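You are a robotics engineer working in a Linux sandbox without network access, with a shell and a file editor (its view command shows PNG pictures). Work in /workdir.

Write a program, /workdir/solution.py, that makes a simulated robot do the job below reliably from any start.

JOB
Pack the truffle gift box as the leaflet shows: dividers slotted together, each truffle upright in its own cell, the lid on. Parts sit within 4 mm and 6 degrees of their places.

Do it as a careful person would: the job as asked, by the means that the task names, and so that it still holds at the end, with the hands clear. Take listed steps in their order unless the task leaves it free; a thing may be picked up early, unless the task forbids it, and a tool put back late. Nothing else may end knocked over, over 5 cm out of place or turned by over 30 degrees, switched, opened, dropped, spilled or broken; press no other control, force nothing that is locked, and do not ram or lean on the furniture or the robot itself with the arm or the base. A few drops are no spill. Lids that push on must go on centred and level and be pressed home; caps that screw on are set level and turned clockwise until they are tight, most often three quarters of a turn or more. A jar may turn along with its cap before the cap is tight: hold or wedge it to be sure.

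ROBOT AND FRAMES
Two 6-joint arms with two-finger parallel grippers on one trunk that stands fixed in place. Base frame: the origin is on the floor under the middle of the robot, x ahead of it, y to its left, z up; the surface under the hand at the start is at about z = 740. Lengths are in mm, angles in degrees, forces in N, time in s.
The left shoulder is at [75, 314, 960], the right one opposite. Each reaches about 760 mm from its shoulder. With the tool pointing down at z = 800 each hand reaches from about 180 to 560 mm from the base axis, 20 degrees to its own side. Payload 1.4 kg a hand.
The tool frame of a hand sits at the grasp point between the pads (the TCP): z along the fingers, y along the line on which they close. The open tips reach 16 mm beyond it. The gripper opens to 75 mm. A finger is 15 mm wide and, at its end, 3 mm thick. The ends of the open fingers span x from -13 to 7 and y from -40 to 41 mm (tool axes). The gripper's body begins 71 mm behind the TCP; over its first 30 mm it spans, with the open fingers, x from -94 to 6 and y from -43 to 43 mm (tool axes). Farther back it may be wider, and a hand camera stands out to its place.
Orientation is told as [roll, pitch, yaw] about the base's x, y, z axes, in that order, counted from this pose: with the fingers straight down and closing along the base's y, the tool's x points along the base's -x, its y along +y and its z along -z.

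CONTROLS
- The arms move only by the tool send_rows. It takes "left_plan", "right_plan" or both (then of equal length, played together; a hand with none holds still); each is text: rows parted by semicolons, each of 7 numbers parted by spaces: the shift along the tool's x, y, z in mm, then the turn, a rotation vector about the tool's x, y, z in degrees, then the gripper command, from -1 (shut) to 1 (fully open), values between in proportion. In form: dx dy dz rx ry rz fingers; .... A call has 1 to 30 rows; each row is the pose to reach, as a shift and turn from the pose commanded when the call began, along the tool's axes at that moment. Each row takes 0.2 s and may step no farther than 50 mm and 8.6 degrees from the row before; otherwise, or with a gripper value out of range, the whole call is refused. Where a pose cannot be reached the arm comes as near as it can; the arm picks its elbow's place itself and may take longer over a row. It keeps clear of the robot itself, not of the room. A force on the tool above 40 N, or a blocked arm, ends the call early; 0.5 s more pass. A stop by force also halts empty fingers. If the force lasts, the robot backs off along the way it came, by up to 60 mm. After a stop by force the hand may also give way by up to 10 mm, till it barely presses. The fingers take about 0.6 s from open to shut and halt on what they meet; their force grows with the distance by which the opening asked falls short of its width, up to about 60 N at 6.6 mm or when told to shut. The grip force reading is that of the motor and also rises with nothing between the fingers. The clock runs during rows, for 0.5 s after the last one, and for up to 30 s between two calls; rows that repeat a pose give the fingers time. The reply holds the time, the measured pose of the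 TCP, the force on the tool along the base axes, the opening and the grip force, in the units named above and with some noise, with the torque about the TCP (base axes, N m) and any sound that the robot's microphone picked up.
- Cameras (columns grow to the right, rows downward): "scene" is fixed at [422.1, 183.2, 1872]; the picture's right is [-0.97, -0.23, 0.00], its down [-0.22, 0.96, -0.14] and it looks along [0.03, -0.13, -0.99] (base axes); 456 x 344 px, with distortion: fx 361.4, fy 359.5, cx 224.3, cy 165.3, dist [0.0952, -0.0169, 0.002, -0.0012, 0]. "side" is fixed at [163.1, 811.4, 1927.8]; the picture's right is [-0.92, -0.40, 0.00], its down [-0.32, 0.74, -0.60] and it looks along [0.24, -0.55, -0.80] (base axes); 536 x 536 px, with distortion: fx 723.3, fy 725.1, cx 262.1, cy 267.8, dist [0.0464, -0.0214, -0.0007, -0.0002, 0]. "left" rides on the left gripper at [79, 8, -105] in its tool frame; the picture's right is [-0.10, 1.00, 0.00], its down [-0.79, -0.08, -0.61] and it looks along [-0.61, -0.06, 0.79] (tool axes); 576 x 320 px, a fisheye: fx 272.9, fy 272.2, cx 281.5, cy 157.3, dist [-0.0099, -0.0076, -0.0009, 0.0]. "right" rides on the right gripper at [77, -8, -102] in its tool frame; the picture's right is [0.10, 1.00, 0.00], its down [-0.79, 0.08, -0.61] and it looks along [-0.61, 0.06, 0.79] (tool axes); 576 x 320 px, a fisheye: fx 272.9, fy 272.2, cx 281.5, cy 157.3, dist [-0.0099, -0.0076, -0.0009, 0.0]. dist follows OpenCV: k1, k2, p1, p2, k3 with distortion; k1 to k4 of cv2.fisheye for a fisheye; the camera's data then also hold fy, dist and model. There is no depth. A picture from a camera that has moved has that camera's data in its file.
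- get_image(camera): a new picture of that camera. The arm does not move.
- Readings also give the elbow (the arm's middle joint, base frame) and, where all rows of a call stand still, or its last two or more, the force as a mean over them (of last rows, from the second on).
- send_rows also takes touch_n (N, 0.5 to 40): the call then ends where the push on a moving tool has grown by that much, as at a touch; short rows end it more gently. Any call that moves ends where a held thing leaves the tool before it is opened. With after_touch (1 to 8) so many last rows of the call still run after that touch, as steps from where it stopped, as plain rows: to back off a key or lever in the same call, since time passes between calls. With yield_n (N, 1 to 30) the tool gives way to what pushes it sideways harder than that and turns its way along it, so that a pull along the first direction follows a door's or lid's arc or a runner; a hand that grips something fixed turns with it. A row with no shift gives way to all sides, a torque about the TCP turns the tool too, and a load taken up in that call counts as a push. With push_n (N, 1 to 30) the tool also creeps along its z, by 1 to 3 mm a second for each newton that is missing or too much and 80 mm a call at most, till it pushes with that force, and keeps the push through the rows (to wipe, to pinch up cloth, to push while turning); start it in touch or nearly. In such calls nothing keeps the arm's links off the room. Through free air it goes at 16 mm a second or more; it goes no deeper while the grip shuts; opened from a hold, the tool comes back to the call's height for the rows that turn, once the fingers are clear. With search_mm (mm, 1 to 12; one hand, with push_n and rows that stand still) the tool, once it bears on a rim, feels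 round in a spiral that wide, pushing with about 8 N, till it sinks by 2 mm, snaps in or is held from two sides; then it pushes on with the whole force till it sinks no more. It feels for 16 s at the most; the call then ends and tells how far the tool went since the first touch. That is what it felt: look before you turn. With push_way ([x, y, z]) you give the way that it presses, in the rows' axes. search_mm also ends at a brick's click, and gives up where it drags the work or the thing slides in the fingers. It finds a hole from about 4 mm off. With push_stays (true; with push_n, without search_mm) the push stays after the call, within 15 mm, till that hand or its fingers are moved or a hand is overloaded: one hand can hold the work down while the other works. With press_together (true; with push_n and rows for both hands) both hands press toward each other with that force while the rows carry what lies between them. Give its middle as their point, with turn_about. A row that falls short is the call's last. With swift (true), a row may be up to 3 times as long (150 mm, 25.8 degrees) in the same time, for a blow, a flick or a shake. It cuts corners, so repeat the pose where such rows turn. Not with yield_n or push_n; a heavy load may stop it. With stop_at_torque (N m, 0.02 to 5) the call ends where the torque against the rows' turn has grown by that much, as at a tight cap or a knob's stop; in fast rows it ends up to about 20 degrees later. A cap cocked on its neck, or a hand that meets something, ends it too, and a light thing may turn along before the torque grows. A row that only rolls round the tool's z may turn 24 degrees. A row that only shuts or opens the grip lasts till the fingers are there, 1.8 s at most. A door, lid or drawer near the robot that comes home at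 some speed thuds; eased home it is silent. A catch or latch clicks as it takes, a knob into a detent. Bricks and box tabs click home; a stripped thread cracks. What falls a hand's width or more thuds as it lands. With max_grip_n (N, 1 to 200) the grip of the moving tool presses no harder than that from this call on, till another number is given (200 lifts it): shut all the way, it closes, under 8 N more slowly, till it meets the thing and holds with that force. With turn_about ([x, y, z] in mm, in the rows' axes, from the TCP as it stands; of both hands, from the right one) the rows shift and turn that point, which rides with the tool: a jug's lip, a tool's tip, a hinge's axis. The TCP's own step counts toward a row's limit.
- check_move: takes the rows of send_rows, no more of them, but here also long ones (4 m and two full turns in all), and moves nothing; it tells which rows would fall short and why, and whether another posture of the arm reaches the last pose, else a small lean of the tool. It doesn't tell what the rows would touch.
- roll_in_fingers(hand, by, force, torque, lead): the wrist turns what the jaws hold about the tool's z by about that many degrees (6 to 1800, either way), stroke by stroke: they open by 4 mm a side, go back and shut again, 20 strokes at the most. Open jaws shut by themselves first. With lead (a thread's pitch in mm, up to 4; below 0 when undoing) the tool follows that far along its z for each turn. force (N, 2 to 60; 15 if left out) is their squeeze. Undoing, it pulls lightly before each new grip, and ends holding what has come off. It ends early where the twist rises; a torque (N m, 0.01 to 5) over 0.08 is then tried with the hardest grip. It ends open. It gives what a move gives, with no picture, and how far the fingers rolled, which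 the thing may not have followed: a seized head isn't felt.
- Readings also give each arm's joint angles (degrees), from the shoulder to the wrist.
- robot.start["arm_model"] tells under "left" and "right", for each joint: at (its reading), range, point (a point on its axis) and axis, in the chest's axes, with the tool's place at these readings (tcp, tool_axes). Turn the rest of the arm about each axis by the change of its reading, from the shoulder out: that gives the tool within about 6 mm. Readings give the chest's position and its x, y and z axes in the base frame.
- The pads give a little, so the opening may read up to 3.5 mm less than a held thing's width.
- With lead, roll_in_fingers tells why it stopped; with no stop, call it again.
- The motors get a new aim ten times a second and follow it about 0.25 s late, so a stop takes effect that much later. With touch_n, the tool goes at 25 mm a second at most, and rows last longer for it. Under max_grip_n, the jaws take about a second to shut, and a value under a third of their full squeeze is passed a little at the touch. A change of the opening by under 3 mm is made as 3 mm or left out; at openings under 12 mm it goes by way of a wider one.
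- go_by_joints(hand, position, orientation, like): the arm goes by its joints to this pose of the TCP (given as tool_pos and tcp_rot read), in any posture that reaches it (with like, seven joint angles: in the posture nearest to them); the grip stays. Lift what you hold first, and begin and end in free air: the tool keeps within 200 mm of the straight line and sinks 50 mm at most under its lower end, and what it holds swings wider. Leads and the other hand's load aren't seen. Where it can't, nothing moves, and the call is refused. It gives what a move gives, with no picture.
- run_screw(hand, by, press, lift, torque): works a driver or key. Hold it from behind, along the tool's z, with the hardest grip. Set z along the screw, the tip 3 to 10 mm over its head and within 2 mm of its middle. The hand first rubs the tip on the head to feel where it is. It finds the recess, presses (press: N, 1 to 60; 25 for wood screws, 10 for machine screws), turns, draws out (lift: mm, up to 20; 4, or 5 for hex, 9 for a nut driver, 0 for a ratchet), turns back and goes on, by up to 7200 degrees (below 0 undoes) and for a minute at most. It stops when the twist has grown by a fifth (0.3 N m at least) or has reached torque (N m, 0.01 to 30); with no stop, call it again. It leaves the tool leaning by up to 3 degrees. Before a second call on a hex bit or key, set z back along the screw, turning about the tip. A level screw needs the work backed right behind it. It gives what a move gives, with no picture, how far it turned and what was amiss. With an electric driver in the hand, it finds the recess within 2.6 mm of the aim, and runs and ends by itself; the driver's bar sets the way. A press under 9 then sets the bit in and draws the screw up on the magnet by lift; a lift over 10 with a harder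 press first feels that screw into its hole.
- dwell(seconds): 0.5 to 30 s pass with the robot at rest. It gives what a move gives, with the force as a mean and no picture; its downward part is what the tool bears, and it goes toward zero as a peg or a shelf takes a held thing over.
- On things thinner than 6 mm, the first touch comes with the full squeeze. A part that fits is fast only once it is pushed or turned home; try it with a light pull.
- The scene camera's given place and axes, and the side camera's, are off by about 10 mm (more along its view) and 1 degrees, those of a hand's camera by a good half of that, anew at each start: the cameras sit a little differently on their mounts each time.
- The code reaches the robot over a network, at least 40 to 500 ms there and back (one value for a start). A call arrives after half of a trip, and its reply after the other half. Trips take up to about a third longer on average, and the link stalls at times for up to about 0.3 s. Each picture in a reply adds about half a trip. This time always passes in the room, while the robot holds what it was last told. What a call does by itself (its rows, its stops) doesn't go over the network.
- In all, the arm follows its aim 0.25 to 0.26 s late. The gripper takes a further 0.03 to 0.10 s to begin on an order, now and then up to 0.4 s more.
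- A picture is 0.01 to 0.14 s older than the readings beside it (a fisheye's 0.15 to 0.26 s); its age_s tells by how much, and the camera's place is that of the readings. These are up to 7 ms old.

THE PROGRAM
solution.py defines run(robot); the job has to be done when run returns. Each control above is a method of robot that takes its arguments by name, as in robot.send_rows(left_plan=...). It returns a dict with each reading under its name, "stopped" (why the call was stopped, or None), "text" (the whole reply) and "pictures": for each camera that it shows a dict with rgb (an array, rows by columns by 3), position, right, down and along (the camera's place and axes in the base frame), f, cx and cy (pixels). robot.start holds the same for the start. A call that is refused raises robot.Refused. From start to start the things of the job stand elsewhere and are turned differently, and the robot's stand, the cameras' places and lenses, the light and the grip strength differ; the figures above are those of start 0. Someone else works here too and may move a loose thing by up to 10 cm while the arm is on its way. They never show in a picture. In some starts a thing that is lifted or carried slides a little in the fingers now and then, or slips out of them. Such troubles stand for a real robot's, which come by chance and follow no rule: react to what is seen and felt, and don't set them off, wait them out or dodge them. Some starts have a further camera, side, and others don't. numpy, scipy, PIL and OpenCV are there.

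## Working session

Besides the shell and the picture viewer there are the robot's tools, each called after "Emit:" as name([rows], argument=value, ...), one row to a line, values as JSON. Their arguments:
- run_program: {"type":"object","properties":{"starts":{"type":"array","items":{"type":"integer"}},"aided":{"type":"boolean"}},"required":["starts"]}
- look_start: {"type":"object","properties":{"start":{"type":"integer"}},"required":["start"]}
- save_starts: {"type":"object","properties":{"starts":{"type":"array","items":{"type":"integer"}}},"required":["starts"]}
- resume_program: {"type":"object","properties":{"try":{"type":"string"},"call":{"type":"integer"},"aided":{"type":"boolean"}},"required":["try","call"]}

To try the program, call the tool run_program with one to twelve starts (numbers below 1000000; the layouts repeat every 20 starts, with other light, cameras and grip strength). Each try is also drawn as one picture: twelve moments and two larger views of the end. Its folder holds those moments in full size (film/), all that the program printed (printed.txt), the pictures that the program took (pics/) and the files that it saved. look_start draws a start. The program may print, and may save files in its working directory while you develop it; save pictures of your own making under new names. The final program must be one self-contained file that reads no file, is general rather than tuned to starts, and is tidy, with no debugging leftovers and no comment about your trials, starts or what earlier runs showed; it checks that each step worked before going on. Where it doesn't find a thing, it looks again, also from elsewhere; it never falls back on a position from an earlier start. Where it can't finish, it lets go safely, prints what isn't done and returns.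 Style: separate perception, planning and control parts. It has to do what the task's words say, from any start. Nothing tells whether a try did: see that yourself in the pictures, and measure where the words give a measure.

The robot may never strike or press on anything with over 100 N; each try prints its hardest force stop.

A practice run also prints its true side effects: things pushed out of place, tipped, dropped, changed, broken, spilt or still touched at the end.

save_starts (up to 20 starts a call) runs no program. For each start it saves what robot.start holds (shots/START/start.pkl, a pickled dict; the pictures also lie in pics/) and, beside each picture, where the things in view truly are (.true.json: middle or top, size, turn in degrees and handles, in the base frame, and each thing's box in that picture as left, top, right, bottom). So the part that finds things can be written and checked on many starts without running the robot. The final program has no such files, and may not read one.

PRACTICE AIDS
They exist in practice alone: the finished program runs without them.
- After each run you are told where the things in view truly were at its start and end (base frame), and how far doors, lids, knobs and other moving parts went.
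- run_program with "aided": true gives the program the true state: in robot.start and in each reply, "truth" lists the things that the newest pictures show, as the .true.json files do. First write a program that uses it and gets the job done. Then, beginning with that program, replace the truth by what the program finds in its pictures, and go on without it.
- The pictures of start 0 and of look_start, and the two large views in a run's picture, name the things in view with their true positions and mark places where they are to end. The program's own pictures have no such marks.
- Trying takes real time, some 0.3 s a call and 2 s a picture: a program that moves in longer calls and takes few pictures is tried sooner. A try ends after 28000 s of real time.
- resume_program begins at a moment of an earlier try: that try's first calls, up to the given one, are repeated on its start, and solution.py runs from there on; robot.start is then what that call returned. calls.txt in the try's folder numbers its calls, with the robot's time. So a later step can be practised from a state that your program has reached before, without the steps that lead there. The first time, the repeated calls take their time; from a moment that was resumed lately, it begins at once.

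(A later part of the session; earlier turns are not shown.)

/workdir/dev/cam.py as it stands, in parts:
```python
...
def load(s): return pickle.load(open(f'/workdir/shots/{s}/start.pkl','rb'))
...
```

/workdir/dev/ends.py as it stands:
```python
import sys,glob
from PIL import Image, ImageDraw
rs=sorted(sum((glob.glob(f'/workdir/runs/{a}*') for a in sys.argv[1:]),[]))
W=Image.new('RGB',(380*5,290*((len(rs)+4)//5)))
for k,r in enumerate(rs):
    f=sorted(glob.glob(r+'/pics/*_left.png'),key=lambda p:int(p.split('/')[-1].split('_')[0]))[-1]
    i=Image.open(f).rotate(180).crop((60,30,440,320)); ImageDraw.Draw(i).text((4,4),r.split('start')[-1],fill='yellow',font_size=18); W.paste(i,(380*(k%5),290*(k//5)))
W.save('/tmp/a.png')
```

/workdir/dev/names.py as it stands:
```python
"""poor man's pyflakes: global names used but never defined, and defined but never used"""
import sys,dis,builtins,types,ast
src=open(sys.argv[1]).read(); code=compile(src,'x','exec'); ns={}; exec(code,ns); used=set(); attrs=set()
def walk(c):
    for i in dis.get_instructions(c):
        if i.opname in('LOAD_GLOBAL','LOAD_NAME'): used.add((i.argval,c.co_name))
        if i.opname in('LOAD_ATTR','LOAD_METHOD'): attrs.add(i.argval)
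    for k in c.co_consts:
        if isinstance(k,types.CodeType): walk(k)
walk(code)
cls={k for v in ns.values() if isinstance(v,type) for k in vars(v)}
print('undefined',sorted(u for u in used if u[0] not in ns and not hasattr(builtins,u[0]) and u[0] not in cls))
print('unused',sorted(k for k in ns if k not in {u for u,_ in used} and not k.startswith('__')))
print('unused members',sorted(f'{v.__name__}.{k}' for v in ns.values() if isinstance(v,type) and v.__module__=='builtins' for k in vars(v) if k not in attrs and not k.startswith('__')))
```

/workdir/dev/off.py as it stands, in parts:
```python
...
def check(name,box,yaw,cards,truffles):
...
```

```bash
cd /workdir && cat dev/off.py | head -20; python dev/ends.py 111; ls runs/111_start9055/pics | tail -44 | grep png | tr '\n' ' '; tail -32 runs/111_start9055/calls.txt | awk '{printf "%s:%s ", $1, $4}'; cat src/40_find.py
```

```text
import numpy as np,sys
def check(name,box,yaw,cards,truffles):
    box=np.array(box,float); C=np.array(cards,float); P=np.array(truffles,float)-box
    a=np.radians(yaw); R=np.array([[np.cos(a),-np.sin(a)],[np.sin(a),np.cos(a)]])
    q=P@R; e=np.hypot(q[:,0]-(np.floor(q[:,0]/42)+.5)*42,q[:,1]-np.round(q[:,1]/42)*42)
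    c=(C[:,:2]-box)@R
    ec=[np.hypot(u,abs(v)-21) for u,v in c[:2]]+[np.hypot(u-np.round(u/42)*42,v) for u,v in c[2:]]
    ang=np.abs((C[:,2]-yaw+45)%90-45)
    print(name,'truffles max %.1f'%e.max(),e.round(1),'cards max %.1f mm %.0f deg'%(max(ec),ang.max()))
683_scene.png 685_right.png 687_right.png 689_right.png 691_scene.png 692_side.png 693_scene.png 695_right.png 697_right.png 699_right.png 701_scene.png 702_side.png 703_scene.png 705_right.png 707_right.png 709_right.png 711_scene.png 712_side.png 713_scene.png 715_right.png 717_right.png 719_right.png 640:get_image 641:get_image 642:get_image 643:send_rows 644:get_image 645:send_rows 646:get_image 647:send_rows 648:get_image 649:send_rows 650:get_image 651:get_image 652:get_image 653:send_rows 654:get_image 655:send_rows 656:get_image 657:send_rows 658:get_image 659:send_rows 660:get_image 661:get_image 662:get_image 663:send_rows 664:get_image 665:send_rows 666:get_image 667:send_rows 668:get_image 669:send_rows 670:send_rows 671:send_rows 

SURE = {TRAY: 0.55, LID: 0.55, BOX: 0.35}   # the quality from which on a fixed camera's picture is believed


def apart(a, b):
    return np.linalg.norm(a[:2, 3] - b[:2, 3])


def alike(a, b):
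    """Whether a fixed camera could take the one pose for the other."""
    return apart(a, b) < 25 and abs(wrap(heading(a) - heading(b), 180)) < 6


def sweep(view, shape, places, count):
    """The level poses at these places where the shape's outline agrees best with the picture."""
    back, yaws, scores = inverse(view.pose), np.arange(-90, 90, 7.5), []
    for yaw in yaws:
        edges = visible_edges([(shape, np.eye(4))], apply(inverse(flat_pose(*places.mean(0), yaw)), view.pose[:3, 3]))
        edges = edges[::max(1, len(edges) // 70)]
        T = back @ pose(places, rot([0, 0, yaw]))
        at, normals = view.outline(apply(T, edges.points), rotate(T, edges.tangents))
        scores.append(view.edge_response(at, normals, edges.signed, 4).mean(-1))
    scores, found = np.array(scores), []
    for _ in range(count):
        i, k = np.unravel_index(scores.argmax(), scores.shape)
        found.append(flat_pose(*places[k], yaws[i]))
        near = np.linalg.norm(places - places[k], axis=1) < 25
        scores[np.ix_(np.abs(wrap(yaws - yaws[i], 180)) < 20, near)] = -1
    return found


def find_from_afar(view, shape, places, count):
    """Likely poses of a large thing in a fixed camera's picture, as (quality, pose), the best first."""
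    view = view.suited_to(shape)
    back, found = inverse(view.pose), []
    for guess in sweep(view, shape, places, count):
        edges = visible_edges([(shape, np.eye(4))], apply(inverse(guess), view.pose[:3, 3]))
        fit = Fit([(view, edges, lambda x: back @ guess @ planar(x) @ pose(x[..., 3:] * (0, 0, 1)))], (8, 8, 5, 10))
        fit.refine((4, 3, 2, 1.5))
        found.append((fit.quality, guess @ planar(fit.x)))
    return sorted(found, key=lambda item: -item[0])


def overview(view):
    """Such lists for the left and the right tray, the lid and the box."""
    table = np.stack(np.meshgrid(np.arange(280, 760, 12.0), np.arange(-540, 541, 12.0), [TABLE_Z]), -1).reshape(-1, 3)
    found = {"left tray": find_from_afar(view, TRAY, table[table[:, 1] > 110], 10),
             "right tray": find_from_afar(view, TRAY, table[table[:, 1] < -110], 10),
             "lid": find_from_afar(view, LID, table + TRAY_SIZE[2] * UP, 16)}
    for quality, T in (candidates[0] for candidates in found.values()):
        if quality > SURE[TRAY]:
            table = table[np.linalg.norm(table[:, :2] - T[:2, 3], axis=1) > 150]
    return {**found, "box": find_from_afar(view, BOX, table, 16)}
```

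View /tmp/a.png

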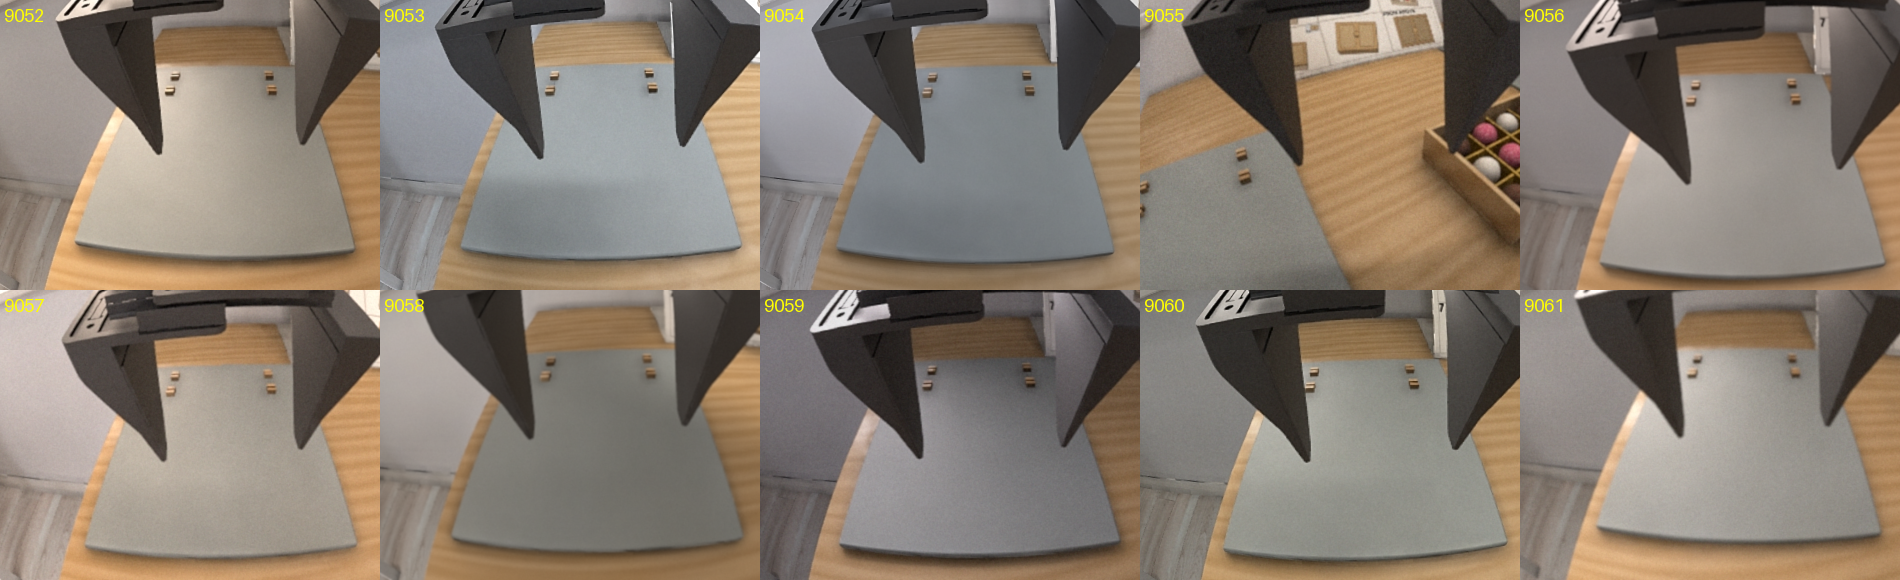

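```bash
cd /workdir && python - <<'EOF'
import glob,os,cv2,json,numpy as np
ims=[]
for s in range(9052,9062):
    P=sorted(glob.glob(f'runs/111_start{s}/pics/*left.png'),key=lambda p:int(os.path.basename(p).split('_')[0]))
    for p in P[::-1]:
        if json.load(open(p[:-3]+'json'))['position'][1]<130: break
    im=cv2.imread(p)[::-1,::-1][30:320,100:480].copy(); cv2.putText(im,str(s),(4,16),0,0.6,(0,255,255),1); ims.append(im)
cv2.imwrite('/tmp/a.png',np.vstack([np.hstack(ims[:5]),np.hstack(ims[5:])]))
d='runs/111_start9055/pics/'
a=cv2.resize(cv2.imread(d+'713_scene.png'),None,fx=640/344,fy=640/344,interpolation=cv2.INTER_CUBIC)
b=np.vstack([cv2.imread(d+n)[::-1,::-1] for n in ('715_right.png','717_right.png')])
c=cv2.resize(cv2.imread(d+'712_side.png'),(640,640))
cv2.imwrite('/tmp/b.png',np.hstack([a,b,c]))
EOF
python - <<'EOF'
import sys; sys.path.insert(0,'/workdir/dev')
from off import check
check(9052,(411,17),-87,[(433,18,-88),(391,17,-87),(412,17,-179),(414,-25,-178),(410,60,-178)],[(368,80),(373,-48),(452,82),(456,-45),(370,37),(457,-1),(408,78),(415,-46),(370,-4),(453,40)])
check(9053,(398,23),-86,[(419,24,-86),(377,21,-86),(398,23,-176),(401,-19,-176),(395,65,-175)],[(354,83),(361,-43),(434,89),(446,-36),(355,41),(442,5),(393,87),(403,-41),(357,0),(438,46)])
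check(9054,(415,14),-86,[(394,12,-86),(437,16,-86),(416,14,-174),(413,56,-175),(419,-28,-174)],[(463,-44),(453,80),(379,-54),(371,73),(459,-4),(373,31),(420,-49),(410,77),(455,37),(377,-11)])
check(9056,(403,20),-89,[(425,20,-89),(382,19,-89),(404,19,-179),(405,-23,-179),(403,62,-178)],[(362,83),(363,-43),(444,84),(447,-42),(362,39),(446,0),(402,82),(405,-43),(361,-2),(443,43)])
check(9057,(409,16),-87,[(430,18,-87),(388,16,-87),(409,17,-178),(411,-26,-176),(407,59,-177)],[(364,77),(371,-48),(448,80),(453,-45),(366,37),(450,-1),(406,79),(411,-47),(452,39),(408,38)])
check(9058,(406,21),-89,[(385,21,-90),(427,21,-89),(406,21,-180),(406,64,-179),(406,-21,-179)],[(448,-42),(449,84),(367,-43),(364,84),(446,0),(363,42),(406,-41),(406,83),(448,42),(364,0)])
check(9059,(405,19),-90,[(384,20,-90),(426,19,-90),(405,19,179),(404,62,180),(405,-23,-180)],[(448,-43),(447,83),(364,-43),(363,83),(447,-1),(364,41),(406,-46),(405,81),(446,41),(363,0)])
check(9060,(408,22),-88,[(429,24,-88),(387,21,-88),(409,22,-177),(410,-20,-177),(407,64,-177)],[(364,82),(370,-44),(447,88),(454,-40),(366,41),(451,3),(406,84),(412,-40),(368,0),(449,45)])
check(9061,(411,11),-90,[(390,12,-90),(433,11,-90),(412,12,179),(411,55,179),(412,-30,180)],[(453,-51),(453,76),(369,-49),(370,75),(454,-8),(369,34),(411,-51),(412,75),(451,33),(369,-7)])
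EOF
```

```text
9052 truffles max 3.2 [3.2 0.7 2.4 1.3 2.4 3.1 1.9 0.7 2.2 1.2] cards max 1.6 mm 2 deg
9053 truffles max 2.3 [2.3 0.6 1.5 1.9 0.4 0.6 1.3 1.3 1.  1. ] cards max 0.5 mm 1 deg
9054 truffles max 2.7 [2.6 0.5 2.7 2.5 0.6 1.7 0.6 0.6 1.  2.7] cards max 1.2 mm 2 deg
9056 truffles max 2.2 [2.2 1.2 0.3 0.9 1.9 0.7 1.  0.9 0.5 2.1] cards max 1.6 mm 1 deg
9057 truffles max 2.7 [0.4 1.3 1.2 1.3 2.2 2.7 0.3 1.3 2.2 1. ] cards max 1.1 mm 1 deg
9058 truffles max 2.5 [1.3 2.2 1.9 1.3 2.5 1.  1.5 1.5 0.8 0.8] cards max 1.2 mm 1 deg
9059 truffles max 2.2 [1.4 1.  1.4 1.  1.  1.4 2.2 1.  1.4 2. ] cards max 1.4 mm 1 deg
9060 truffles max 2.4 [1.5 2.4 1.8 1.9 0.9 0.6 1.  2.  1.3 0.6] cards max 1.3 mm 1 deg
9061 truffles max 3.0 [1.  2.  3.  1.4 2.2 2.  1.  1.4 2.2 3. ] cards max 2.0 mm 1 deg
```

View /tmp/a.png

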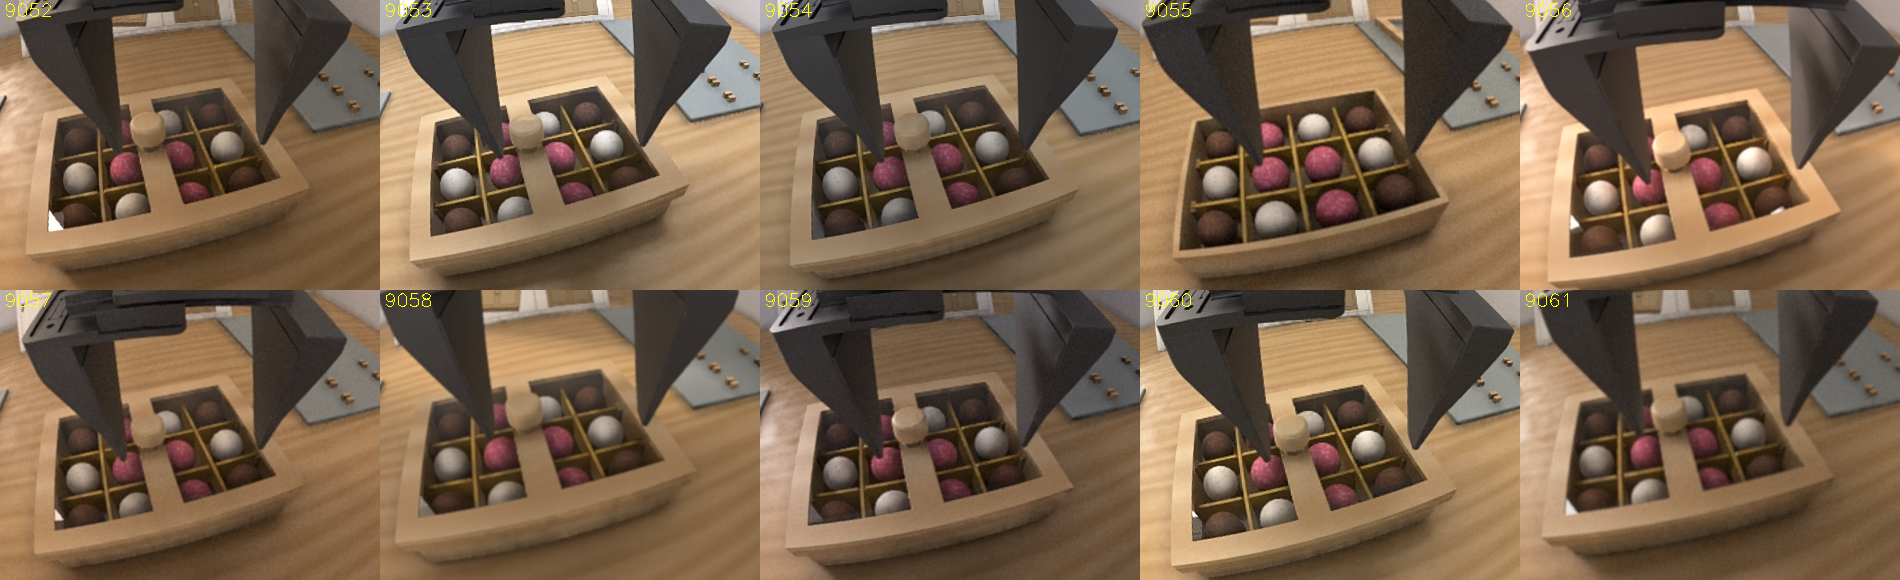

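View /tmp/b.png

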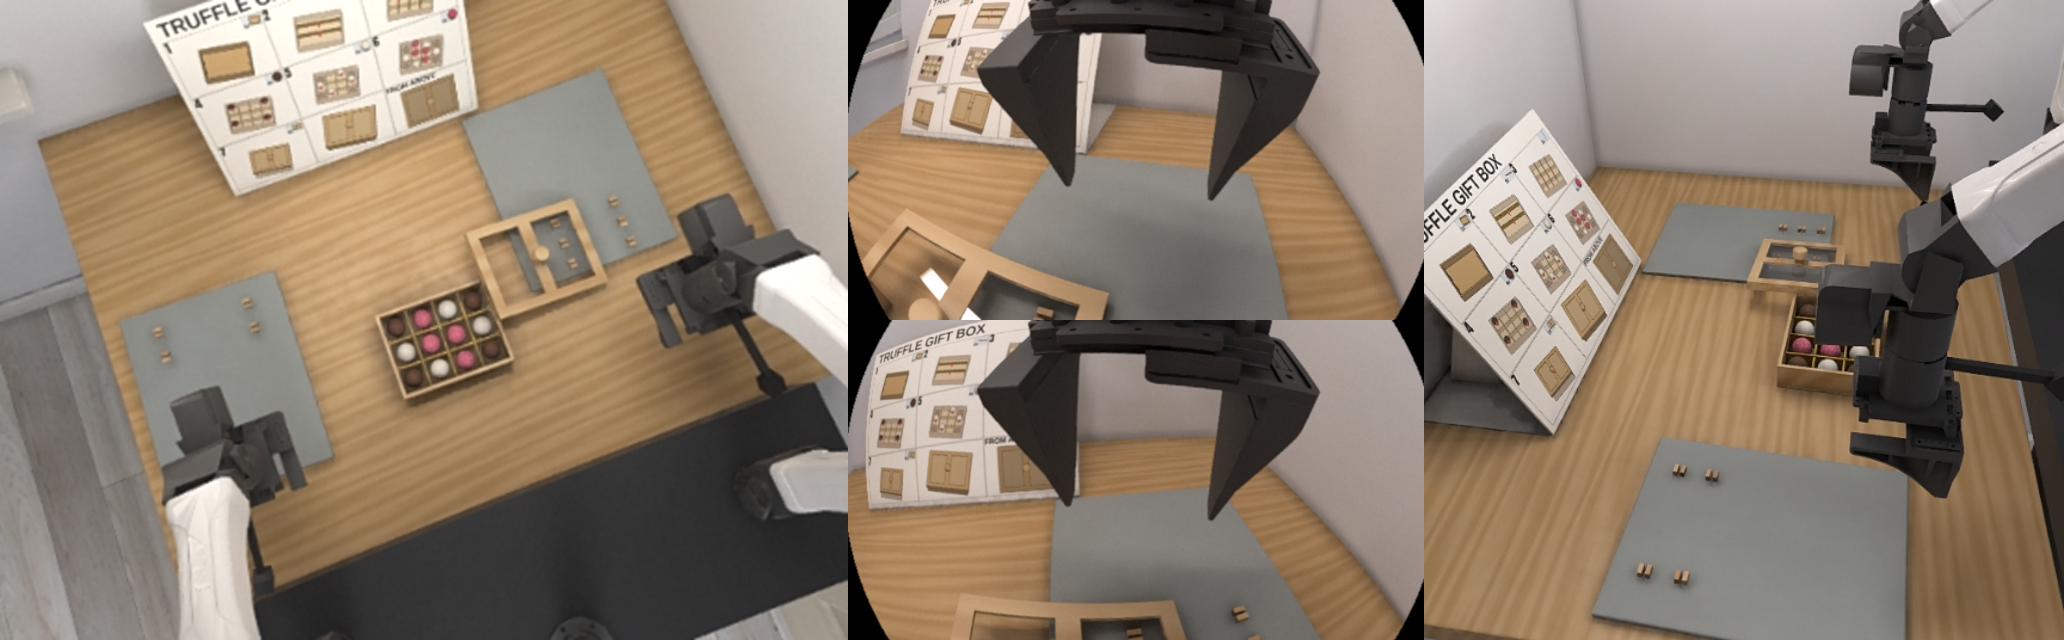

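```bash
cd /workdir && cmp solution.py old/final_111.py && echo same && python dev/names.py solution.py && grep -nE "open\(|pickle|imwrite|truth|note\(|checkpoint|TODO|[Tt]rial|\bruns?\b|start [0-9]" solution.py; head -12 solution.py; tail -8 solution.py
```

```text
same
undefined []
unused ['run']
unused members []
2488:    """The job, step by step. A step that runs into trouble is begun again after a fresh look round."""
2770:def run(robot):
"""Packs the truffle gift box: five dividers, twelve truffles, the lid.

The fixed cameras tell roughly where the box, the lid and the trays are. All fine
work goes by the hand cameras: edge models of the parts are fitted to their
pictures, which also corrects the errors of the arms' own readings.

Parts: geometry, models, perception, planning, control (arm, skills, job).
"""
import copy
from contextlib import suppress
from functools import cached_property
from itertools import product


def run(robot):
    packer = Packer(robot)
    undone = packer.work()
    packer.withdraw()
    for name in undone:
        print("Not done:", name)
```

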